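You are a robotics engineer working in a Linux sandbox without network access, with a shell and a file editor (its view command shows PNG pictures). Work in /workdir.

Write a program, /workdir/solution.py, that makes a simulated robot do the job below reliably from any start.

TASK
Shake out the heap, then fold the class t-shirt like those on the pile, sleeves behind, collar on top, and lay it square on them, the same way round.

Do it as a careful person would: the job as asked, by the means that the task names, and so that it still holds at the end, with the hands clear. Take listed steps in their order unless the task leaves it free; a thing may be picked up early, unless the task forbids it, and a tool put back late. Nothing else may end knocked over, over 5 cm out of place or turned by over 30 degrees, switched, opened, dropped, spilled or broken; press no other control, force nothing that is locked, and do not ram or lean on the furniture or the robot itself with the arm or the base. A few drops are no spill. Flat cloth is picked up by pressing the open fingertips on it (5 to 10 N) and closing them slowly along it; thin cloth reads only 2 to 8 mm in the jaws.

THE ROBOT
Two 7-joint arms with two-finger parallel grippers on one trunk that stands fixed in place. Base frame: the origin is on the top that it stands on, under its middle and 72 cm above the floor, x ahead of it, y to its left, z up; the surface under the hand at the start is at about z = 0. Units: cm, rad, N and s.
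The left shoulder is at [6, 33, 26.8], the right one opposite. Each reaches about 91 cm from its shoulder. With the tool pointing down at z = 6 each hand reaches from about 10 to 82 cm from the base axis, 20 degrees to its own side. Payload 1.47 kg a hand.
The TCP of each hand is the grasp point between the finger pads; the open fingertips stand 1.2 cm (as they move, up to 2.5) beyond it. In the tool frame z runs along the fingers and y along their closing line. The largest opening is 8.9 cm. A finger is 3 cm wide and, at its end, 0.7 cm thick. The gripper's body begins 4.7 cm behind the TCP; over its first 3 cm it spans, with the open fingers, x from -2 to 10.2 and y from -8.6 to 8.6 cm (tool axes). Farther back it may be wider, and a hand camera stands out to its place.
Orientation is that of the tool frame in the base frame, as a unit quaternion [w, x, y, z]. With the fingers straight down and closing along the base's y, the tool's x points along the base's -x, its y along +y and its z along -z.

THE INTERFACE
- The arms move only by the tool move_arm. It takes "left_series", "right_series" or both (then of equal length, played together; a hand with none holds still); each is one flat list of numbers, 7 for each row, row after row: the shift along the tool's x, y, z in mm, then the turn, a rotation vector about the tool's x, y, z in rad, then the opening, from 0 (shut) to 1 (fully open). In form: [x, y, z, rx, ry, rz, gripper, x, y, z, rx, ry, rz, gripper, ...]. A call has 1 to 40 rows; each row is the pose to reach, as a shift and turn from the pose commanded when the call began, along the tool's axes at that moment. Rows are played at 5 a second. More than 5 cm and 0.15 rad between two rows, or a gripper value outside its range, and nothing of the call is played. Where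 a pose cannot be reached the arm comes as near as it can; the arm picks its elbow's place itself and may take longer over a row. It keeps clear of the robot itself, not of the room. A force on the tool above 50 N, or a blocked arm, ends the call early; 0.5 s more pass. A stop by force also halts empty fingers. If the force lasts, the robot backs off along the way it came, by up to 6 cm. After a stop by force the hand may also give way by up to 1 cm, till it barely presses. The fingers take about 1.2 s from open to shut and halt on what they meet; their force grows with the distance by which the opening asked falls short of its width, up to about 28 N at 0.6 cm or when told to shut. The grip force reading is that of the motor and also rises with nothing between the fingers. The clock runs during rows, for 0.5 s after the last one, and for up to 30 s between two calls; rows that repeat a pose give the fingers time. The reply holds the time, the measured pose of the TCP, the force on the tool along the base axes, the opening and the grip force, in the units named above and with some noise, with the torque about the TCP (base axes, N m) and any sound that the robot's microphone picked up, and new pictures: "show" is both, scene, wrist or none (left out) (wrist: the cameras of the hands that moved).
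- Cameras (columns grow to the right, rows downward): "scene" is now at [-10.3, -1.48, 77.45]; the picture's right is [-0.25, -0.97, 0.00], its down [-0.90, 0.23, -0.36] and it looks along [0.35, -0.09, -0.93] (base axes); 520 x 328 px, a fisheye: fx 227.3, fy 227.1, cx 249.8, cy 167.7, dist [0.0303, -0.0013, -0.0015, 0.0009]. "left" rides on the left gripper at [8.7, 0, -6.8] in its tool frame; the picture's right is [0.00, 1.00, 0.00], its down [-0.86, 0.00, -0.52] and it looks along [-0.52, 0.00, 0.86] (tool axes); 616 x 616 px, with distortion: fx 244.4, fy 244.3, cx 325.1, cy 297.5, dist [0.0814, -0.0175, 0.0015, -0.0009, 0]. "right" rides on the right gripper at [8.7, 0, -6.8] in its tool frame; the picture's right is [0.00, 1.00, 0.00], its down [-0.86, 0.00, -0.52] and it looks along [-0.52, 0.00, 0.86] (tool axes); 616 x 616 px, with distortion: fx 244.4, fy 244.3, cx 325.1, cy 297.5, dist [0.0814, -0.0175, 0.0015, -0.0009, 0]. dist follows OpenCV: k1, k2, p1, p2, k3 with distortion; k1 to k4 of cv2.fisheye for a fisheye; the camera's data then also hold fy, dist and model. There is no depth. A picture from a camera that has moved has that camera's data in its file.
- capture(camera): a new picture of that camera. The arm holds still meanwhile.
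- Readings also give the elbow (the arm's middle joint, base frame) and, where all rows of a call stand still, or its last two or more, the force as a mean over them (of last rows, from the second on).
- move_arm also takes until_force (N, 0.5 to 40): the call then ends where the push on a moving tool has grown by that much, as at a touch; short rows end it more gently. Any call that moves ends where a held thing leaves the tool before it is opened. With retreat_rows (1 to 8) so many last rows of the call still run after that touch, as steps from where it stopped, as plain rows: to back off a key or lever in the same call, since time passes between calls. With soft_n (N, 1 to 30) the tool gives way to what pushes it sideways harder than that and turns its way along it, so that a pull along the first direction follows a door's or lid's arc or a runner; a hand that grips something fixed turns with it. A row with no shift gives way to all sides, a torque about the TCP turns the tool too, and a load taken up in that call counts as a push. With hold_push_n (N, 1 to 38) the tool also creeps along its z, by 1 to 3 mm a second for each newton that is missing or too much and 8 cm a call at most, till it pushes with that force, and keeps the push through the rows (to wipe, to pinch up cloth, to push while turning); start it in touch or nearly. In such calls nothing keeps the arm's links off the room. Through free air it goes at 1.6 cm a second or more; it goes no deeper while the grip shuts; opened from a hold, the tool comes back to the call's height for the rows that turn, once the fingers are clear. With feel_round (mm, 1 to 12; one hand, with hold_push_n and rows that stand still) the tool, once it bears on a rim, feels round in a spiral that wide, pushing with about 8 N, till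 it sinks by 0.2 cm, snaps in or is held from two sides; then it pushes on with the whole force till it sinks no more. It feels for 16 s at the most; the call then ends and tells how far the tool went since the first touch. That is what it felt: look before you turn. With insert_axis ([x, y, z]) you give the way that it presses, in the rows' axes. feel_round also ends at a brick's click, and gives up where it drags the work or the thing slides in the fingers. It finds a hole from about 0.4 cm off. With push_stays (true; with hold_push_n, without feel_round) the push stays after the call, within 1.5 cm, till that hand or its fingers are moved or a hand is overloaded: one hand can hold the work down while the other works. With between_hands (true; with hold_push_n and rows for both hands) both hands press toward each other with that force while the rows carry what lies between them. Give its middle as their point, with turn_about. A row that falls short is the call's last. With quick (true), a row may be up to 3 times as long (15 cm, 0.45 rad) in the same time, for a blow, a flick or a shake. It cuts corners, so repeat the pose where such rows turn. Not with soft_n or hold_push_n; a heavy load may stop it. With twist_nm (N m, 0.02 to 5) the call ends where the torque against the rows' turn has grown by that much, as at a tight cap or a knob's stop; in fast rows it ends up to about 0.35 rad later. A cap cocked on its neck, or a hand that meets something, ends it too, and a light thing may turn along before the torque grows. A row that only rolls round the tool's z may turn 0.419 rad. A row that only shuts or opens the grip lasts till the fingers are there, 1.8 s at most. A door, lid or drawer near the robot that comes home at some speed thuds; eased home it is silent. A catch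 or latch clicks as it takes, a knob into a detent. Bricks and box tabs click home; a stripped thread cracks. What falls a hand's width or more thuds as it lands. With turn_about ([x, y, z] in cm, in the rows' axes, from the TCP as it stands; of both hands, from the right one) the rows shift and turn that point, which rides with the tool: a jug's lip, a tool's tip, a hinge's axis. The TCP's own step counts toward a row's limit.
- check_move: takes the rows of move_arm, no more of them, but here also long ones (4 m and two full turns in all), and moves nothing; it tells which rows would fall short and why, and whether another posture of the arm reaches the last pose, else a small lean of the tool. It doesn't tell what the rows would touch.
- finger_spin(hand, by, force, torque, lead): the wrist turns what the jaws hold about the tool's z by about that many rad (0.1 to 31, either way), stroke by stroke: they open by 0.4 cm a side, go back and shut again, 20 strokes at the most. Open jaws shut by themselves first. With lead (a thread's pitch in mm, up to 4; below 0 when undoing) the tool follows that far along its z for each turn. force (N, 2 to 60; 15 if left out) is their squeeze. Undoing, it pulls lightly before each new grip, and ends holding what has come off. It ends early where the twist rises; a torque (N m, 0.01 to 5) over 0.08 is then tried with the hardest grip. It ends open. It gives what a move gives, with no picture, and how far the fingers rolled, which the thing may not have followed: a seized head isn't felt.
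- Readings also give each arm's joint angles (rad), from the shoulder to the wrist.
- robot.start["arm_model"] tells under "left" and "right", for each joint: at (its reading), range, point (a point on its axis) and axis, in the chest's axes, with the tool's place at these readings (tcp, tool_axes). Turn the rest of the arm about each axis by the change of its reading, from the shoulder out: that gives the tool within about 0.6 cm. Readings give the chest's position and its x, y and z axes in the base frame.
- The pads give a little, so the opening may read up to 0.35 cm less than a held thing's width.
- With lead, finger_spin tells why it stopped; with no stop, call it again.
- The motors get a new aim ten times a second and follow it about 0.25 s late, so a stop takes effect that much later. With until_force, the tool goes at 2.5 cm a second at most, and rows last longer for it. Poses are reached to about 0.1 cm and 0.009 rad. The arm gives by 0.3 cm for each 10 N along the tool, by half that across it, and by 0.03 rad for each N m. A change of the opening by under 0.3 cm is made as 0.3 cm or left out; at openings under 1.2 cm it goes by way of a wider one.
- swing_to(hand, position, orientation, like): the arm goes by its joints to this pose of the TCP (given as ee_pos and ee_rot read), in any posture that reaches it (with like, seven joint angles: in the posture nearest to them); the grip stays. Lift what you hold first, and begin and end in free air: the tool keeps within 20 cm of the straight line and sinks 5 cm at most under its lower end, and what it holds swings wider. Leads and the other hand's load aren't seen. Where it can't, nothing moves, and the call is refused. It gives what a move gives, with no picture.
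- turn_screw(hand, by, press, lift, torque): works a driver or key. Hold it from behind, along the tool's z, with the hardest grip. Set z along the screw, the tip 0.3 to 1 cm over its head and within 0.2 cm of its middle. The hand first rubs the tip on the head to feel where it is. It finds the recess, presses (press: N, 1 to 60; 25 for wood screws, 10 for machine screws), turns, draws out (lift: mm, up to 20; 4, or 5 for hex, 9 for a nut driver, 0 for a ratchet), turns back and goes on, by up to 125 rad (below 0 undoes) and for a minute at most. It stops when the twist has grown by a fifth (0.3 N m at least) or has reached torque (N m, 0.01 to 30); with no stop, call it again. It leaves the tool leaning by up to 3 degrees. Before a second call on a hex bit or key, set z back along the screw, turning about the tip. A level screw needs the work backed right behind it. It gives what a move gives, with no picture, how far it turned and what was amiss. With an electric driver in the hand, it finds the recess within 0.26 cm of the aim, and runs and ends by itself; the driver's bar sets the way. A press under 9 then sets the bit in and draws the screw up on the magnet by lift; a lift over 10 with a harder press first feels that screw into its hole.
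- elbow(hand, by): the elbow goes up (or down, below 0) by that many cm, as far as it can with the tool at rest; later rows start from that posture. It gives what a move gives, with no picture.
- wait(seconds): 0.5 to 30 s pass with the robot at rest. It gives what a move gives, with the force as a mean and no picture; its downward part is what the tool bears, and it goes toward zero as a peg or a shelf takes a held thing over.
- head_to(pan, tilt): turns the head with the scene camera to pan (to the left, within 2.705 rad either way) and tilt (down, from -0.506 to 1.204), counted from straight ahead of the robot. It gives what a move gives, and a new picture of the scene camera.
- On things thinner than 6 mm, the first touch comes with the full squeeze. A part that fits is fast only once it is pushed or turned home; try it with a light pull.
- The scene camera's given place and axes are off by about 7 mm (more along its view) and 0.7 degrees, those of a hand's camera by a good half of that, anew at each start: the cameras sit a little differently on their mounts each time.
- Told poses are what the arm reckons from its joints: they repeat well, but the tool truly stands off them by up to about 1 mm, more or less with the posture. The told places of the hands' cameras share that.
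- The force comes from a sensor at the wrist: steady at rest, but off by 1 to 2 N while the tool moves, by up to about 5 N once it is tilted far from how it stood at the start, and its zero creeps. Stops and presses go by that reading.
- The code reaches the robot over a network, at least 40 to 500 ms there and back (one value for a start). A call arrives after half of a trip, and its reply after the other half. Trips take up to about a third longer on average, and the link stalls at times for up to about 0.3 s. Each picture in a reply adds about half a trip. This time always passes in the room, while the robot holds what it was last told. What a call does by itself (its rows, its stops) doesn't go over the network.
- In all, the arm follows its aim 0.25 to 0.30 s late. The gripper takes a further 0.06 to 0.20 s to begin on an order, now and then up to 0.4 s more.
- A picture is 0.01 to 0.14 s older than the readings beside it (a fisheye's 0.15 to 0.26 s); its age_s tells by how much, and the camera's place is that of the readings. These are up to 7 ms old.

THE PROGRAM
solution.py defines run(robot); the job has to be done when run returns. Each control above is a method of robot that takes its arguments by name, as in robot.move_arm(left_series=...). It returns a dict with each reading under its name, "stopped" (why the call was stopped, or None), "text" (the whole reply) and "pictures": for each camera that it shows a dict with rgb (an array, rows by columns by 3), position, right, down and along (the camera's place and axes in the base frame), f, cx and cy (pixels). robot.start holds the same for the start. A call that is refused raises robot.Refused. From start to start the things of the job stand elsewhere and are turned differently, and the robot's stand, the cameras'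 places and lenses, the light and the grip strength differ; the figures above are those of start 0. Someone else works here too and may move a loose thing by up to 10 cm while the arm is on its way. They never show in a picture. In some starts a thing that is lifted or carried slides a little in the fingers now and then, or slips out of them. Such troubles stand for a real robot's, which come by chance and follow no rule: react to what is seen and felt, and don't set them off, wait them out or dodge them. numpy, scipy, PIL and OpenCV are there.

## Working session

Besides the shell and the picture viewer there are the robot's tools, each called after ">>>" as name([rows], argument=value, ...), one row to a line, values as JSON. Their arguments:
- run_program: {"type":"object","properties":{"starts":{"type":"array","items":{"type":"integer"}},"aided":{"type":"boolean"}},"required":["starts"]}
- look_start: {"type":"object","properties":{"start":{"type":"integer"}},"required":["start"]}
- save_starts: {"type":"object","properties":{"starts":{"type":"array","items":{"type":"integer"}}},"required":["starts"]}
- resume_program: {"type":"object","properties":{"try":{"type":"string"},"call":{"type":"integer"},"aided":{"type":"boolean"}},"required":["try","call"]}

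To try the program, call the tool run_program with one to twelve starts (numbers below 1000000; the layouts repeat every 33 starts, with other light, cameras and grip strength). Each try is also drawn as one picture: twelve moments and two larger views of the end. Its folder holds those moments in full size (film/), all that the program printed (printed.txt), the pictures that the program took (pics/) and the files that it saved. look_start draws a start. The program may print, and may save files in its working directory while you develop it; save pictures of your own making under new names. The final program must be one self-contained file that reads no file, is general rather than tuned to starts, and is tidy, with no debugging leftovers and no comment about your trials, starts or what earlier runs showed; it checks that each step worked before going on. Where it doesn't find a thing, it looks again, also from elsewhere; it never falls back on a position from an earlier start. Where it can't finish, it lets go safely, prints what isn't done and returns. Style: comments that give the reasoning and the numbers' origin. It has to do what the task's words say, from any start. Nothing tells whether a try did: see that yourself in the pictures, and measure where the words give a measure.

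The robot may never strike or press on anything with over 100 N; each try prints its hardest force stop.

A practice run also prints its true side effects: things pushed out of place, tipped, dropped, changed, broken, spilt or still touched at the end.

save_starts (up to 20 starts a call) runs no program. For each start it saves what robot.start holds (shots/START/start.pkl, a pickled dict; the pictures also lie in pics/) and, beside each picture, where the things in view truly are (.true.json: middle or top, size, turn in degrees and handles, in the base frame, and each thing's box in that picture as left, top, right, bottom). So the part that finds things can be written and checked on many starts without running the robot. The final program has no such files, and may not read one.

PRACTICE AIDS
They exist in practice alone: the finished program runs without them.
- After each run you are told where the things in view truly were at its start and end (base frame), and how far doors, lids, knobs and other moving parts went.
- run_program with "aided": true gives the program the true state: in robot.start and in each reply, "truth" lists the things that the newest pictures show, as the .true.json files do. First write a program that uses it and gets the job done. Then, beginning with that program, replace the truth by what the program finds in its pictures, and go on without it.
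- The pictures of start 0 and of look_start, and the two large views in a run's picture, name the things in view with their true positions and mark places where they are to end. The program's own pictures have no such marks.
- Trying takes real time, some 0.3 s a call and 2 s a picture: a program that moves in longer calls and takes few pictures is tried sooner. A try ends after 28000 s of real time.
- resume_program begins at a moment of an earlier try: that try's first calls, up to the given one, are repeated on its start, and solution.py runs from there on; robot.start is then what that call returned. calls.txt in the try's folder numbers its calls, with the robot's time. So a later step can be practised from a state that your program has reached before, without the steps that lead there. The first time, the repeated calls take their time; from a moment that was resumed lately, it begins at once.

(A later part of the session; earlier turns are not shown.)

```bash
cd /workdir; cat src/d_hands.py
```

```text
# ---------------------------------------------------------------- the hands at work

PINCH_SPAN = 3.0
# How readily a pose gives way (see ease): at a pinch both fingertips have to meet the cloth together.
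AT_PINCH, WITH_CLOTH, IN_THE_AIR = (0, 0, 0.12, 0.15, 0.04), (0, 0, 0.3, 0.35, 0.3), (4, 4, 0.6, 0.3, 0.3)


class Setback(Exception):
    """A step has not worked; the job goes on from what is then seen."""


def from_pinch(count):
    """The give of a way that begins with a pinch."""
    return np.array([AT_PINCH] + [WITH_CLOTH] * (count - 1))


def at_row(ways, rows):
    return {h: way[rows] for h, way in ways.items()}


def joined(*parts):
    return {h: np.vstack([part[h] for part in parts]) for h in parts[0]}


def crossed(ways):
    """Whether, seen from above, one arm passes over the other anywhere on these ways."""
    if len(ways) < 2:
        return False
    ends = {h: way[:, :2] for h, way in ways.items()}
    sides = [[np.sum(left_of(ends[h] - SHOULDER[h][:2]) * (p - ends[h]), -1) for p in (ends[OTHER[h]], SHOULDER[OTHER[h]][:2])]
             for h in HANDS]
    return bool(np.any(np.all(np.prod(sides, 1) < 0, 0)))


class Hands(Arms):
    def __init__(self, robot):
        super().__init__(robot)
        self.room, self.holding, self.elbow_set = None, set(), dict.fromkeys(HANDS, np.inf)
        self.ahead = {}  # the ways that the hands are to go with what they pinch

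    def arrived(self, ways, within):
        return all(np.linalg.norm((self.where(h) - way[-1])[TIP]) < within for h, way in ways.items())

    def move(self, ways, within=2.0, **options):
        """Like go, and makes sure that the hands arrived and still hold what they held."""
        ways = {h: np.atleast_2d(way) for h, way in ways.items()}
        for _ in range(2):
            self.set_elbows(ways)
            self.go(ways, **options)
            self.check_grips()
            stop = self.now["stopped"]
            if "until_force" in options or (not stop and self.arrived(ways, within)):
                return
            if stop and "left the tool" not in stop:
                raise Setback(stop)
            # A joint was at its end, or cloth has dropped off an open finger: on from the nearest row.
            nearest = np.argmin(sum(np.linalg.norm((way - self.where(h))[:, TIP], axis=1) for h, way in ways.items()))
            ways = at_row(ways, slice(nearest, None))
        raise Setback("a hand falls short of where it is sent")

    def check_grips(self):
        lost = {h for h in self.holding if self.width(h) < 0.08}  # one layer reads 0.2 cm
        self.holding -= lost
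        if lost:
            raise Setback(f"the cloth is not in the {' and '.join(sorted(lost))} hand")

    def margins(self, ways):
        return self.room.for_arms({**{h: self.where(h) for h in self.holding}, **ways})

    def choose(self, options, costs=0.0, give=WITH_CLOTH, enough=2.0, tries=4, margins=None):
        """Of options, each {hand: way}, the one with most room for least cost, eased where it needs it.

        Returns its number, its ways and its room.
        """
        def rate(ways):
            rooms = np.minimum(margins(ways).min(-1), enough)
            return rooms.min() + rooms.mean(), rooms.min()

        margins = margins or self.margins
        rolled = [sum(abs(way[0, TURN] - self.where(h)[TURN]) for h, way in option.items()) for option in options]
        costs = np.add(costs, 0.1 * np.array(rolled)) + [2.5 * crossed(option) for option in options]
        scores, rooms = np.transpose([rate(option) for option in options])
        k = np.argmax(scores - costs)
        best = (scores[k] - costs[k], k, options[k], rooms[k])
        # Easing wins back most of the room that an option lacks, so its cost counts for more.
        for k in np.argsort(costs - 0.3 * scores)[:tries]:
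            if 2 * enough - costs[k] > best[0] + 0.5:
                ways, price = ease(options[k], margins, give, enough)
                score, room = rate(ways)
                if score - price - costs[k] > best[0]:
                    best = (score - price - costs[k], k, ways, room)
        return best[1:]

    def parked(self, hand):
        """Folded up beside its own shoulder, on the side where the hand is now."""
        angle = SIDES[hand] * (0.2 if abs(bearing(hand, flange(self.where(hand)))) < np.pi / 2 else -2.8)
        return pose(at_height(SHOULDER[hand][:2] + 24 * along(angle), 43), angle, opening=PINCH_SPAN)

    @staticmethod
    def route(hand, start, goal, height, level=0.0, tucked=None, passing=None):
        """Corners of a way up to height, across at level and down: poses with (bearing, radius) for (x, y).

        tucked is the radius, and passing the roll, at which the hand goes between its pedestal and the mast.
        """
        keys = np.array([start] * 4 + [goal] * 4)
        off = flange(keys)[:, :2] - SHOULDER[hand][:2]
        keys[:, 0], keys[:, 1], keys[:, TURN] = bearing(hand, flange(keys)), np.linalg.norm(off, axis=1), roll(hand, keys)
        keys[1:7, Z] = np.maximum(keys[1:7, Z], height)
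        keys[3:5, Z] = np.maximum(keys[3:5, Z], level)
        if tucked:
            keys[2:6, 1], keys[2:6, Z], keys[2:6, LEAN] = tucked, np.maximum(keys[2:6, Z], 29), 0
            keys[3:5, TURN] = keys[3:5, TURN] if passing is None else passing
        # The farther out, the lower the hand must be held.
        highest = np.sqrt(np.maximum(60 ** 2 - (keys[:, 1] - WRIST_OFFSET) ** 2, 150)) + 27 * (1 + fingers(keys)[:, 2])
        keys[1:7, Z] = np.minimum(keys[:, Z], highest)[1:7]
        return keys

    @staticmethod
    def rows_through(routes):
        """The routes as ways with about 5 cm or 0.3 rad from row to row."""
        keys = np.array(list(routes.values()))
        legs = np.diff(keys, axis=1)
        radius = np.maximum(keys[:, 1:, 1], keys[:, :-1, 1])
        needs = [np.sqrt((legs[..., 0] * radius) ** 2 + legs[..., 1] ** 2 + legs[..., Z] ** 2) / 5, np.abs(legs[..., 0]) / 0.25,
                 np.abs(legs[..., 0] + legs[..., TURN]) / 0.3, np.linalg.norm(legs[..., LEAN], axis=-1) / 0.15]
        counts = np.ceil(np.max(needs, (0, 1)) - 0.02)
        times = np.concatenate([[0]] + [leg + np.arange(1, count + 1) / count for leg, count in enumerate(counts)] + [[7]])
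        ways = {}
        for hand, route in routes.items():
            rows = resampled(route, times)
            angle, radius = rows[:, 0].copy(), rows[:, 1:2].copy()
            rows[:, :2] = 0
            rows[:, :2] = SHOULDER[hand][:2] + radius * along(angle) - flange(rows)[:, :2]
            ways[hand] = changed(rows, turn=rows[:, TURN] + angle)
        return ways

    def find_way(self, starts, goals, height):
        """The way with most room for the hands in goals, and how much less it has than it could."""
        still = {h: q for h, q in starts.items() if h not in goals}
        ends = self.room.for_arms({**still, **{h: np.array([starts[h], goals[h]]) for h in goals}}).min()
        enough, found = min(ends, 2.0), []  # no way has more room than its ends
        tucks = [(hands, radius, passing) for hands in {*((h,) for h in goals), tuple(goals)}
                 for radius, passing in ((21.0, None), (18.0, None), (19.0, -np.pi / 2), (19.0, np.pi / 2))]
        for level, (hands, *tuck) in [(z, ((), None)) for z in (0, 21, 32, 42)] + [(z, t) for z in (29, 41) for t in sorted(tucks, key=str)]:
            ways = self.rows_through({h: self.route(h, starts[h], goals[h], height, level, *tuck * (h in hands)) for h in goals})
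            margins = self.room.for_arms({**still, **ways}).min(-1)
            if margins.min() > enough - 0.5:
                return ways, 0.0
            found.append((np.sum(np.maximum(enough - margins, 0) ** 2), margins.min(), ways))
        best = max((entry[1:] for entry in found), key=lambda entry: entry[0])
        for _, _, seed in sorted(found, key=lambda entry: entry[0])[:3]:
            lows = np.array([way[:, Z] for way in seed.values()])
            count = lows.shape[1]
            # The ends stay where they are, a hand near the table goes straight up or down, and none sinks.
            from_ends = np.minimum(np.arange(count), count - 2 - np.arange(count))
            free = np.clip(from_ends / 3, 0, 1) * np.clip(lows.min(0) / 10, 0, 1)

            def margins(ways):
                sunk = [way[..., Z] - np.minimum(low, height) + 2 for way, low in zip(ways.values(), lows)]
                return np.concatenate([self.room.for_arms({**still, **ways}), np.stack(sunk, -1)], -1)

            ways = ease(seed, margins, np.outer(free, IN_THE_AIR), 2.0)[0]
            best = max(best, (margins(ways).min(), ways), key=lambda entry: entry[0])
            if best[0] > enough - 1:
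                break
        return best[1], enough - best[0]

    def travel(self, goals, height=9.0):
        """Takes hands to poses by a way that has room; an empty hand with nothing to do is parked."""
        goals = dict(goals)
        for idle in set(HANDS) - set(goals) - self.holding:
            if np.linalg.norm((self.parked(idle) - self.where(idle))[TIP]) > 1:
                goals[idle] = self.parked(idle)
        if all(np.linalg.norm((q - self.where(h))[[0, 1, TURN]] * [1, 1, 10]) < 2 for h, q in goals.items()):
            height = 0.0
        orders = [[goals]] if goals else [[]]
        if len(goals) == 2:
            # In turn; or one of them makes way for the other first.
            orders += [[{h: goals[h]}, {OTHER[h]: goals[OTHER[h]]}] for h in HANDS]
            orders += [[{h: self.parked(h)}, {OTHER[h]: goals[OTHER[h]]}, {h: goals[h]}] for h in HANDS if h not in self.holding]
        best = (np.inf, [])
        for order in orders:
            places, lack, legs = {h: self.where(h) for h in HANDS}, 0.0, []
            for part in order:
                ways, short = self.find_way(places, part, height)
                places.update(part)
                lack = max(lack, short, -self.room.for_arms(places).min() * (part is not order[-1]))
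                legs.append(ways)
                if lack > best[0]:
                    break
            best = min(best, (lack, legs), key=lambda entry: entry[0])
            if best[0] < 1.2:
                break
        if best[0] > 3.5:
            raise Setback("there is no room for the hands to pass")
        for ways in best[1]:
            self.follow(ways)

    def follow(self, ways):
        """Plays ways from their second row on, in parts of 0.9 rad round the arms' bases, so that they stay upright."""
        rounds = np.max([np.cumsum(np.abs(np.diff(bearing(h, flange(way))))) for h, way in ways.items()], 0)
        high = np.flatnonzero(np.min([way[:, Z] for way in ways.values()], 0) > 8)
        stops = {*(np.flatnonzero(np.diff(rounds // 0.9)) + 1), len(rounds)}
        if len(high) and high[-1] > 0 and rounds[-1] % 0.9 > 0.4:
            stops.add(high[-1])
        first = 0
        for stop in sorted(stops):
            self.move({h: way[first + 1:stop + 1] for h, way in ways.items()}, step=8, quick=True)
            first = stop

    def set_elbow(self, hand, swivel):
        """Rows turn the third joint along with the first, till the elbow lies on its side; this puts it in place."""
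        def aside():
            return -SIDES[hand] * (self.now[hand + "_elbow"] - SHOULDER[hand])[:2] @ left_of(along(bearing(hand, flange(q))))

        def joints():
            return np.array(self.now[hand + "_joint angles"])

        def swing(like):
            self.call("swing_to", hand=hand, position=self.now[hand + "_ee_pos"], orientation=self.now[hand + "_ee_rot"],
                      like=like.tolist())

        q, side = self.where(hand), np.sign(swivel)
        if np.abs(np.r_[joints(), swivel] - self.elbow_set[hand]).max() < 0.2:
            return
        try:
            if abs(aside()) > 7 if side == 0 else side * aside() < -4:
                self.call("elbow", hand=hand, by=30)
            if side:
                # The elbow goes down on the side where it is, so a small swing first takes it over the top.
                if side * aside() < 2 and q[Z] > 7:
                    swing(min(posture(hand, q, 0.2 * side)[0], key=lambda like: np.abs(like - joints()).max()))
                drop = self.now[hand + "_elbow"][2] - posture(hand, q, swivel)[1]
                if side * aside() > 1 and drop > 2:
                    self.call("elbow", hand=hand, by=-drop)
            # A swing also takes joints back from their ends, but the tool strays by some cm on the way.
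            elif q[Z] > 7 and np.linalg.norm((q - self.where(OTHER[hand]))[TIP]) > 24:
                upright = min(posture(hand, q)[0], key=lambda like: abs(like[2]))
                upright[0] = -SIDES[hand] * bearing(hand, flange(q))
                if np.abs(joints() - upright)[[0, 2, 4]].max() > 0.9:
                    swing(upright)
        except self.robot.Refused:
            pass  # the elbow is as near to its place as it gets there
        self.elbow_set[hand] = np.r_[joints(), swivel]

    def set_elbows(self, ways):
        """Upright, but laid back where these ways take the arm close round the mast."""
        for hand, way in ways.items():
            way = np.vstack([self.where(hand), way, self.ahead.get(hand, way)])
            close = (past_mast(hand, way, arm_balls(hand, way)) < 1) & (flange(way)[:, 0] < -8)
            self.set_elbow(hand, SWIVEL * close.any())

    def touch_down(self, poses):
        """Sets the fingertips on the cloth: on the table its height is known, on the pile it is felt for."""
        unsure = max(q[Z] for q in poses.values()) > 2
        self.travel({h: q + pose((4 if unsure else 0.3) * UP) for h, q in poses.items()}, height=14 if unsure else 9)
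        for hand in poses if unsure else ():
            self.move({hand: poses[hand] - pose(2.5 * UP)}, step=0.4, until_force=3)
        self.set_elbows(poses)

    def pinch(self, ways, span=PINCH_SPAN, inward=None, lifted=None):
        """At the ways' first poses, presses the open fingertips on the cloth with 7 N, closes them slowly and lifts it.

        A hand that comes up empty tries again, wider, and a little toward the place inward if there is one.
        """
        poses = at_row(ways, 0)
        for _ in range(3):
            self.ahead.update(ways)
            self.touch_down({h: changed(q, opening=span) for h, q in poses.items()})
            openings = np.r_[span, span, np.arange(span - 0.7, 0.8, -0.7), 0]
            self.play({h: changed(self.where(h), opening=openings) for h in poses}, hold_push_n=7)
            self.holding |= set(poses)
            self.go({h: lifted[h] if lifted else self.where(h) + pose(3 * UP) for h in poses})
            empty = [h for h in poses if self.width(h) < 0.08]
            if not empty:
                return
            self.let_go(*empty, rise=1.0, span=span)
            poses = {h: poses[h] + (0 if inward is None else pose(at_height(1.5 * unit(inward - poses[h][:2]), 0))) for h in empty}
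            span += 0.7
        raise Setback("the fingers do not get hold of the cloth")

    def stretch(self, ways):
        """Draws the hands apart to the ways' first poses; returns the ways, narrowed if the cloth got taut before.

        A pull of 4 N tells that, and is well below what tears it out of a pinch.
        """
        self.move(at_row(ways, 0), until_force=4)
        if self.now["stopped"]:
            wanted, got = ((poses["left"] - poses["right"])[..., TIP] for poses in (ways, {h: self.where(h) for h in HANDS}))
            inward = pose(unit(wanted) * (np.linalg.norm(wanted[0]) + 1.5 - np.linalg.norm(got)) / 2)
            ways = {h: ways[h] - s * inward for h, s in SIDES.items()}
            self.move(at_row(ways, 0))
        return ways

    def let_go(self, *hands, rise=8.0, span=PINCH_SPAN):
        """Opens the fingers and draws them back along their length, or straight up where that has more room."""
        self.holding -= set(hands)
        self.ahead = {h: way for h, way in self.ahead.items() if h in self.holding}
        if hands:
            now = {h: changed(self.where(h), opening=span) for h in hands}
            options = [{h: np.array([q, q + pose(rise * (UP * upward - fingers(q) * (1 - upward)))]) for h, q in now.items()}
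                       for upward in (0, 1)]
            self.move(self.choose(options, [0, 0.2], tries=0)[1])

    def shake(self, direction):
        """Three jerks of 7 cm to each side, each with a drop of 4 cm."""
        jerks = [at_height(7 * s * direction, -dip) for s, dip in ((1, 0), (-1, 4), (1, 0), (-1, 4), (1, 0), (0, 0), (0, 0))]
        self.play({h: self.where(h) + pose(jerks) for h in self.holding}, quick=True)
        self.check_grips()
```

```bash
cd /workdir; cat src/e_eyes.py src/f_open.py
```

```text
# ---------------------------------------------------------------- looking about

def patch(back, front, half):
    """Points over a rectangle in a frame."""
    return np.array([(a, b) for a in np.linspace(back, front, 7) for b in np.linspace(-half, half, 7)])


class Eyes(Hands):
    def in_the_way(self, *hands):
        """The mast below the head, the arms' pedestals and these arms, with 1.5 cm for the model's error."""
        arms = [arm_balls(h, self.where(h)) + [0, 0, 0, 1.5] if h in hands else arm_balls(h, self.where(h))[ON_PEDESTAL]
                for h in HANDS]
        return np.concatenate(arms + [MAST_BALLS[MAST_BALLS[:, 2] < 58]])

    def look_round(self, turn=0.0):
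        """Three pictures with the head bent down as far as it goes cover the whole table."""
        pans = (2.2, 0.0, -2.2) if self.now["head pan, tilt"][0] > 0 else (-2.2, 0.0, 2.2)
        pictures = {pan: self.call("head_to", pan=pan + turn, tilt=1.2)["pictures"]["scene"] for pan in pans}
        return [(pictures[pan], self.in_the_way(*HANDS)) for pan in (0.0, -2.2, 2.2)]

    def cloth_on_table(self, sights):
        """The points of every piece of cloth that the head's pictures show on the table, but for a known pile."""
        view = View(sights, (0, 0), height=3.0, half=84.0, cell=0.5, pile=self.room.pile)
        return [view.grid.xy[piece] for piece in view.pieces(self.room.table.inside(view.grid.xy) > -4)]

    def viewpoint(self, points, hands, level=0.0):
        """The hand, and its pose, whose camera shows most of points; and the share that it shows."""
        points, middle, best = at_height(points, level), points.mean(0), (-np.inf, None, None, 0.0)
        shifts = np.r_[[[0, 0]], 7 * along(QUARTERS), 14 * along(QUARTERS + np.pi / 4), 21 * along(QUARTERS)]
        poses = np.array([pose(at_height(middle + shift - 3 * along(turn), z + level), turn, opening=PINCH_SPAN)
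                          for shift in shifts for z in (23, 33) for turn in EIGHTHS])
        forward = along(poses[:, TURN])
        eyes = poses[:, TIP] + at_height(8.7 * forward, 6.8 + FINGER)
        rays = points - eyes[:, None]
        ahead = np.sum(rays[..., :2] * forward[:, None], -1) / -rays[..., 2]
        aside = np.sum(rays[..., :2] * left_of(forward)[:, None], -1) / -rays[..., 2]
        in_field = (ahead < 0.34) & (ahead > -0.66) & (np.abs(aside) < 0.9)  # tangents of the field above the fingers
        slant = np.hypot(ahead, aside).mean(1)
        blocks = self.in_the_way(*self.holding)
        for hand in hands:
            now, own = self.where(hand), facing(hand, poses[:, None])[:, 0]
            cost = (0.15 * slant + 0.002 * own[:, Z] + 0.01 * np.abs(own - now)[:, TURN]
                    + 0.0005 * np.linalg.norm((own - now)[:, TIP], axis=1))
            usable = np.flatnonzero(self.margins({hand: own}).min(-1) > 1.5)
            for k in usable[np.argsort(cost[usable] - in_field[usable].mean(1))][:25]:
                share = np.mean(in_field[k] & ~behind(eyes[k], points, blocks))
                if share - cost[k] > best[0]:
                    best = (share - cost[k], hand, own[k], share)
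        return best[1:]

    def photograph(self, hand, q):
        self.travel({hand: q})
        return self.picture(hand)

    def look(self, expected, level=0.5, whole=True, needed=True):
        """The shirt from above, near the expected points, as a View with its mask and points."""
        sights, wanted, middle, pile = [], expected, expected.mean(0), self.room.pile
        for _ in range(3):
            hand, q, share = self.viewpoint(wanted, [h for h in HANDS if h not in self.holding])
            if share < 0.3 and (sights or not hand):
                break
            sights.append((self.photograph(hand, q), self.in_the_way(OTHER[hand])))
            view = View(sights, middle, level, half=40.0, pile=pile)
            pieces = view.pieces(self.room.table.inside(view.grid.xy) > -8)
            if not pieces and not needed:
                return None
            if not pieces:
                raise Setback("the shirt is not where it was expected")
            nearness = np.exp(-np.sum((view.grid.xy - middle) ** 2, -1) / 400)
            view.of(max(pieces, key=lambda piece: nearness[piece].sum()))
            # Where the cloth runs out of the picture, another one is taken.
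            beyond = (ndimage.distance_transform_edt(~view.mask) < 3) & ~view.seen & (pile.outside(view.grid.xy) > 2.5)
            if not whole or view.area(beyond) < 2:
                break
            wanted = view.grid.xy[(ndimage.distance_transform_edt(~beyond) < 16) & ~view.seen][::40]
        if not sights:
            raise Setback("no hand can be brought over the shirt")
        return view

    def overhead(self, middle):
        """A hand, and its pose for a picture of a pile that stands there."""
        hand, q, _ = self.viewpoint(middle + 14 * along(np.arange(12) * np.pi / 6), HANDS, level=3.0)
        if not hand:
            raise Setback("no hand can be brought over the pile")
        return hand, q

    def height_by_sight(self, first, hand, middle):
        """A second picture, a hand's width from the first: the top lies at the height where they agree."""
        q, spots = self.where(hand), Grid(middle, 7.0, 0.2).xy
        steps = [{hand: q + pose([at_height(9 * along(angle), 0)])} for angle in q[TURN] + QUARTERS[1::2]]
        second = self.photograph(hand, self.choose(steps, tries=0)[1][hand][0])

        def agreement(z):
            a, b = (log_colours(pic, at_height(spots, z))[0].reshape(-1, 3) for pic in (first, second))
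            return np.corrcoef((a - a.mean(0)).ravel(), (b - b.mean(0)).ravel())[0, 1]

        return max(np.arange(1, 16, 0.2), key=agreement)

    def height_by_touch(self, pile):
        """Sight is up to 2 cm out, which is too much for laying cloth on the pile."""
        spot = pile.frame.place([[0, 0, pile.height + 0.5]])
        _, ways, room = self.choose([{h: facing(h, pose(spot, turn))} for h in HANDS for turn in EIGHTHS], give=AT_PINCH)
        if room < -1:
            return pile.height + 1
        self.touch_down(at_row(ways, 0))
        return self.where(*ways)[Z] if self.now["stopped"] else pile.height

    @staticmethod
    def top_view(pic, middle, height):
        """The piece of cloth nearest to a place, seen as lying at a height; None if the picture shows none."""
        view = View([(pic, ())], middle, height)
        pieces = view.pieces()
        if not pieces:
            return None
        return view.of(min(pieces, key=lambda piece: np.linalg.norm(view.grid.xy[piece].mean(0) - middle)))

    def measure_pile(self, middle, height=None):
        """The pile near a place; None if what lies there is no square thing with a print."""
        for _ in range(3):
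            hand, q = self.overhead(middle)
            pic = self.photograph(hand, q)
            level = height or self.height_by_sight(pic, hand, middle)
            view = self.top_view(pic, middle, level)
            if not view:
                return None
            centre, angle, length, width = box(view.points)
            if np.linalg.norm(centre - middle) < 5 and view.seen[ndimage.binary_dilation(view.mask, iterations=2)].all():
                if view.area(hull(view.mask)) < 0.88 * length * width or not view.shows_print():
                    return None
                # The print is on the chest, so it lies toward the fold and away from the collar.
                if (view.picture.mean(0) - centre) @ along(angle) > 0:
                    angle += np.pi
                pile = Pile(Frame(centre, wrap(angle)), length, width, level)
                if not height:
                    # Everything in the picture scales with its distance from the camera.
                    self.room.pile, eye = pile, pic["position"]
                    height = self.height_by_touch(pile)
                    scale = (eye[2] - height) / (eye[2] - level)
                    pile = Pile(Frame(eye[:2] + scale * (centre - eye[:2]), wrap(angle)), scale * length, scale * width, height)
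                return pile
            middle = view.points.mean(0)
        return None

    def survey(self):
        """Draws the arms in, then finds the table and the pile; returns the head's pictures."""
        self.go({h: way[1:] for h, way in self.rows_through(
            {h: self.route(h, self.where(h), self.parked(h), 43) for h in HANDS}).items()}, step=8, quick=True)
        self.set_elbows({h: self.where(h) for h in HANDS})
        for turn in (0.0, 0.4, -0.4):
            sights = self.look_round(turn)
            self.room = Room(Table(sights))
            # The pile is the squarest piece of cloth.
            for points in sorted(self.cloth_on_table(sights), key=lambda points: -len(points) / np.prod(box(points)[2:])):
                self.room.pile = self.measure_pile(points.mean(0))
                if self.room.pile:
                    return sights
            self.travel({})
        raise Setback("no pile of folded shirts is to be seen")


# ---------------------------------------------------------------- opening the shirt out

# Tracks as (ahead, height) in a frame: what hangs is laid down behind hands that sink as fast as they advance.
DRAW = np.array([(-2.0, 47.0), (30.0, 12.0)])  # 50 cm: from a sleeve's tip to the far corner of the hem
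DROP = np.array([(-2.0, 39.0), (32.0, 2.0)])  # a shirt taken just anywhere hangs 25 to 45 cm
# From the sleeves' tips it hangs 31 cm. Its hem is first dragged by 3 cm, so that it does not roll under.
SPREAD = np.array([(-10.0, 40.0), (-3.0, 31.0), (8.0, 23.0), (29.0, 1.8)])
SPAN, HEM = 41.0, 27.0  # between pinches at the sleeves' tips, and at the hem's corners
INSET = 1.6  # a pinch lies this far inside the cloth's edge
ON_CLOTH = 0.1  # the height of one layer
IN_OR_OUT = [(a, b) for a in (0, np.pi) for b in (0, np.pi)]
ANY_WAY = [(a, b) for a in QUARTERS for b in QUARTERS]


def beside(track, aside=0.0, turn=0.0):
    """A track as a local way."""
    return pose([(ahead, aside, z) for ahead, z in track], turn)


def abreast(track, half, side, turns):
    """Local ways of both hands, the left one on the given side; turns count from facing each other."""
    return {h: beside(track, s * side * half, turn - s * side * np.pi / 2) for (h, s), turn in zip(SIDES.items(), turns)}


def swing(start, goal):
    """Ways of two hands with cloth between them: they rise first, and their distance changes evenly."""
    shares, risen = np.array([0, 0.25, 0.5, 0.75, 1]), [0.5, 0.8, 1, 1, 1]
    spans = [(poses["left"] - poses["right"])[:2] for poses in (start, goal)]
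    angles = heading(spans[0]) + shares * wrap(heading(spans[1]) - heading(spans[0]))
    halves = np.interp(shares, [0, 1], np.linalg.norm(spans, axis=1))[:, None] / 2 * along(angles)
    ways = {h: resampled([start[h], goal[h]], shares) for h in HANDS}
    middles = (ways["left"] + ways["right"])[:, :2] / 2
    return {h: changed(ways[h], tip=at_height(middles + s * halves, np.interp(risen, [0, 1], [start[h][Z], goal[h][Z]])))
            for h, s in SIDES.items()}


def usable(plans):
    """Of {side: (margin, plan)}, the plans with the best first; leaning hands win back up to 3.5 cm of margin."""
    sides = sorted(plans, key=lambda side: -plans[side][0])
    return {side: plans[side][1] for side in sides if side == sides[0] or plans[side][0] > -3.5}


class Opener(Eyes):
    def __init__(self, robot):
        super().__init__(robot)
        self.zone, self.drawing, self.spreading = None, {}, {}
        self.fresh_starts = 0

    def find_zone(self):
        """The middle of the widest free part of the table that both hands can work on."""
        grid = Grid((0, 0), 70, 2.0)
        free = self.room.for_laying(grid.xy) > 0
        for hand in HANDS:
            q = pose(at_height(grid.xy, 7), bearing(hand, grid.xy))
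            free &= self.room.for_arms({hand: q}).min(-1) > -5
        return grid.xy[np.unravel_index(np.argmax(ndimage.distance_transform_edt(free)), free.shape)]

    def hanging_at(self, ahead):
        """A cost for frames: the lack of room for a shirt that hangs across them there."""
        line = [(ahead, aside) for aside in np.linspace(-16, 16, 7)]
        return lambda frames: np.maximum(1 - self.room.for_hanging(frames.place(line)).min(-1), 0)

    def place_for(self, cloth, stages, cost, pinched=()):
        """The frame in the zone where cloth, given by local points, and the stages of the hands have most room.

        Cloth may hang a little over the table's edge, but not at the points that are to be pinched.
        """
        def fit(frames):
            firm = self.room.table.inside(frames.place(np.reshape(pinched, (-1, 2)))).min(-1, initial=99.0)
            return np.minimum(self.room.for_laying(frames.place(cloth)).min(-1) + 1, firm - 3)

        return self.room.best_frame(fit, cloth.mean(0), stages, self.zone, 20, cost)

    def plan_opening(self, hem_sides):
        """Places for spreading, by the side that the left hand is on; it has to get at the hem on one of hem_sides."""
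        plans = {}
        for side in (1, -1):
            at_hem = side if side in hem_sides else -side
            stages = [[abreast(finer(SPREAD, 2), SPAN / 2, side, turns) for turns in IN_OR_OUT],
                      [abreast([(INSET, ON_CLOTH)], HEM / 2, at_hem, turns) for turns in IN_OR_OUT]]
            frame, margin = self.place_for(np.r_[patch(-3, 15, 15), patch(15, 31, 22)], stages, self.hanging_at(-8),
                                           [(a, s * b) for a, b in ((1, HEM / 2), (28, SPAN / 2)) for s in (1, -1)])
            plans[side] = (margin - (at_hem != side), frame)
        self.spreading = usable(plans)
        side, frame = next(iter(self.spreading.items()))
        for hand, s in SIDES.items():
            # Best drawn toward the side where the hand will be when the shirt is spread.
            toward = frame.angle + s * side * np.pi / 2
            stages = [[{hand: beside(finer(DRAW, 2), turn=turn)} for turn in QUARTERS],
                      [{hand: beside(DRAW[1:], turn=turn), OTHER[hand]: beside([(-6, ON_CLOTH), (1, ON_CLOTH)], turn=other)}
                       for turn in QUARTERS[::2] for other in QUARTERS[1::2]]]
            self.drawing[hand] = self.place_for(patch(-9, 32, 8), stages, lambda frames: np.abs(wrap(frames.angle - toward)))[0]

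    def grips(self, hand, tip, outward, inset=INSET):
        """One-pose ways that pinch a corner, each with a cost: the jaws take it best closing along the way out."""
        place = self.room.table.onto(tip - inset * outward)
        moved, place = np.linalg.norm(tip - place) - inset, at_height([place], ON_CLOTH)
        return [(facing(hand, pose(place, heading(outward) + turn)), 1.2 * np.cos(turn) ** 2 + 0.5 * moved) for turn in EIGHTHS]

    def take_corner(self, corners, inward, inset=INSET, span=PINCH_SPAN):
        """Pinches one of the corners, the first if there is room, with a free hand; returns that hand."""
        options, costs = zip(*[({hand: way}, cost + 1.5 * rank) for hand in HANDS if hand not in self.holding
                               for rank, place in enumerate(corners) for way, cost in self.grips(hand, *place, inset)])
        _, ways, room = self.choose(options, costs, AT_PINCH)
        if room < -1:
            raise Setback("no hand has room at the shirt's corner")
        self.pinch(ways, span, inward)
        return next(iter(ways))

    def draw_out(self, hand, track):
        """Shakes the hanging shirt and lays it out lengthwise, so that what hung lowest lies farthest back."""
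        frame, track = self.drawing[hand], np.vstack([(track[0, 0], DRAW[0, 1] + 2), finer(track, 4)])
        options = [frame.ways({hand: beside(track, turn=turn)}) for turn in EIGHTHS]
        # With its camera away from the far end, the hand leaves most room for the other one.
        way = self.choose(options, 0.5 * (1 - np.cos(EIGHTHS)))[1][hand]
        self.travel({hand: way[0]}, height=DRAW[0, 1] + 6)
        self.shake(along(frame.angle))
        self.move({hand: way[1:]})

    def take_diagonal(self, view):
        """What hangs lowest is a true corner; hung by that, the lowest is the corner diagonally across."""
        angle = box(view.points)[1]
        ends = [corner(view.points, along(angle + turn)) for turn in QUARTERS[[0, 2, 1, 3]]]
        first, self.fresh_starts = self.fresh_starts % 4, self.fresh_starts + 1  # another end each time
        hand = self.take_corner(ends[first:] + ends[:first], view.points.mean(0), inset=2.5, span=4.0)
        self.draw_out(hand, DROP)
        for _ in range(3):
            frame, held = self.drawing[hand], self.where(hand)
            if held[Z] > DROP[1, 1] + 2:
                self.move({hand: changed(held, tip=frame.place([DROP[1, 0], 0, DROP[1, 1]]))})
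            self.let_go(hand)
            view = self.look(frame.place(patch(0, 34, 10)))
            hand = self.take_corner([farthest(view.points, frame.place([60, 0]))], view.points.mean(0))
            self.draw_out(hand, DRAW)
            frame = self.drawing[hand]
            view = self.look(frame.place(patch(-12, 14, 9)), whole=False, needed=False)
            if view and frame.local(view.points)[:, 0].min() < 3:
                points = view.points[frame.local(view.points)[:, 0] < 15]
                self.take_corner([farthest(points, frame.place([40, 0]))], points.mean(0))
                return
        raise Setback("the shirt does not hang out to its full length")

    def spreading_ways(self, now, side):
        """From the hands' poses now to the shirt stretched and laid down; and the room on those ways."""
        frame, line = self.spreading[side], (now["left"] - now["right"])[:2]
        options = []
        for turns in ANY_WAY:
            wide = frame.ways(abreast(finer(SPREAD, 2), SPAN / 2, side, turns))
            slack = {h: changed(wide[h][0], tip=frame.place(way[0, TIP]))
                     for h, way in abreast(SPREAD[:1], min(np.linalg.norm(line), SPAN - 7) / 2, side, turns).items()}
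            options.append(joined(swing(now, slack), wide))
        # A hand that turns otherwise than the line between the hands twists its corner.
        swung = wrap(frame.angle + side * np.pi / 2 - heading(line))
        return self.choose(options, [0.3 * sum(abs(ways[h][-1, TURN] - now[h][TURN] - swung) for h in HANDS) for ways in options])[1:]

    def spread(self, sides):
        """Stretches the shirt between the hands, shakes it and lays it down, on the first of sides that has room.

        Returns the view of it, the frame that it was laid in, and where the hands let go.
        """
        for side in sides:
            ways, room = self.spreading_ways({h: self.where(h) for h in HANDS}, side)
            if room > -2:
                frame = self.spreading[side]
                self.lay_down(ways, frame)
                return self.look(frame.place(patch(-4, 31, 21))), frame, [way[-1, :2] for way in ways.values()]
        raise Setback("there is no room to lift the shirt with both hands")

    def lay_down(self, ways, frame):
        """Plays ways that begin with a swing and go on along a track, stretching and shaking the shirt between."""
        self.move(at_row(ways, slice(5)))
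        ways = self.stretch(at_row(ways, slice(5, None)))
        self.shake(along(frame.angle))
        self.move(at_row(ways, slice(1, None)))
        self.let_go(*HANDS)

    def take_sleeves(self, view, tips):
        """Pinches the sleeves' tips; returns the side on which to spread the shirt print up, None without room."""
        middle, plans = view.points.mean(0), []
        for pair in (tips, tips[::-1]):
            options, costs = zip(*[({"left": left, "right": right}, left_cost + right_cost)
                                   for left, left_cost in self.grips("left", *pair[0])
                                   for right, right_cost in self.grips("right", *pair[1])])
            _, ways, room = self.choose(options, costs, AT_PINCH)
            grips = at_row(ways, 0)
            # The shirt comes to lie as it lies now if the left hand stays on the same side of it.
            taken = np.sign(left_of((pair[0][0] + pair[1][0]) / 2 - middle) @ (pair[0][0] - pair[1][0]))
            for side in self.spreading if room > -1 else ():
                onward, way_room = self.spreading_ways(grips, side)
                if way_room > -1.8:
                    print_up = (side == taken) == view.shows_print(4)
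                    plans.append((min(room, way_room, 1) - 1.5 * crossed(ways) + 5 * print_up, side, joined(ways, onward)))
        if not plans:
            return None
        _, side, ways = max(plans, key=lambda plan: plan[0])
        self.pinch(ways, inward=middle)
        return side

    @staticmethod
    def tips_after_diagonal(view, frame, held):
        """The sleeves' tips of a shirt that was spread by a sleeve and the far corner of its hem.

        It trails its other sleeve, which lies nearer to the hem's corner: so they are that tip and the far end.
        """
        tip = corner(view.points, -along(frame.angle))
        far_end = max(held, key=lambda place: np.linalg.norm(place - tip[0]))
        near = view.points[np.linalg.norm(view.points - far_end, axis=1) < 6]
        return [farthest(near, view.points.mean(0)), tip] if len(near) else None

    @staticmethod
    def find_hem(view):
        """A straight edge of the hem's length with square corners, as a frame toward the collar and that length."""
        points, found = view.points, []
        if view.area(view.mask) < HEM ** 2:
            return None
        for angle in np.arange(24) * np.pi / 12:
            corners = [corner(points, along(angle + s * 0.75 * np.pi))[0] for s in (1, -1)]
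            edge = Frame(np.mean(corners, 0), heading(corners[0] - corners[1]) - np.pi / 2)
            local, length = edge.local(points), np.linalg.norm(corners[0] - corners[1])
            if not HEM - 3 < length < HEM + 7 or local[:, 0].max() < 16:
                continue
            outline = [local[np.abs(local[:, 1] - b) < 1, 0].min(initial=9) for b in np.linspace(-0.42, 0.42, 9) * length]
            sides = [(s * local[np.abs(local[:, 0] - a) < 1, 1]).max(initial=0) - length / 2 for a in (3, 6, 9) for s in (1, -1)]
            if np.abs(outline).max() < 3 and np.abs(sides).max() < 4.5:
                found.append((np.abs(outline).mean() + np.abs(sides).mean() + 0.2 * abs(length - HEM - 3.5), edge, length))
        return min(found, key=lambda hem: hem[0])[1:] if found else None
```

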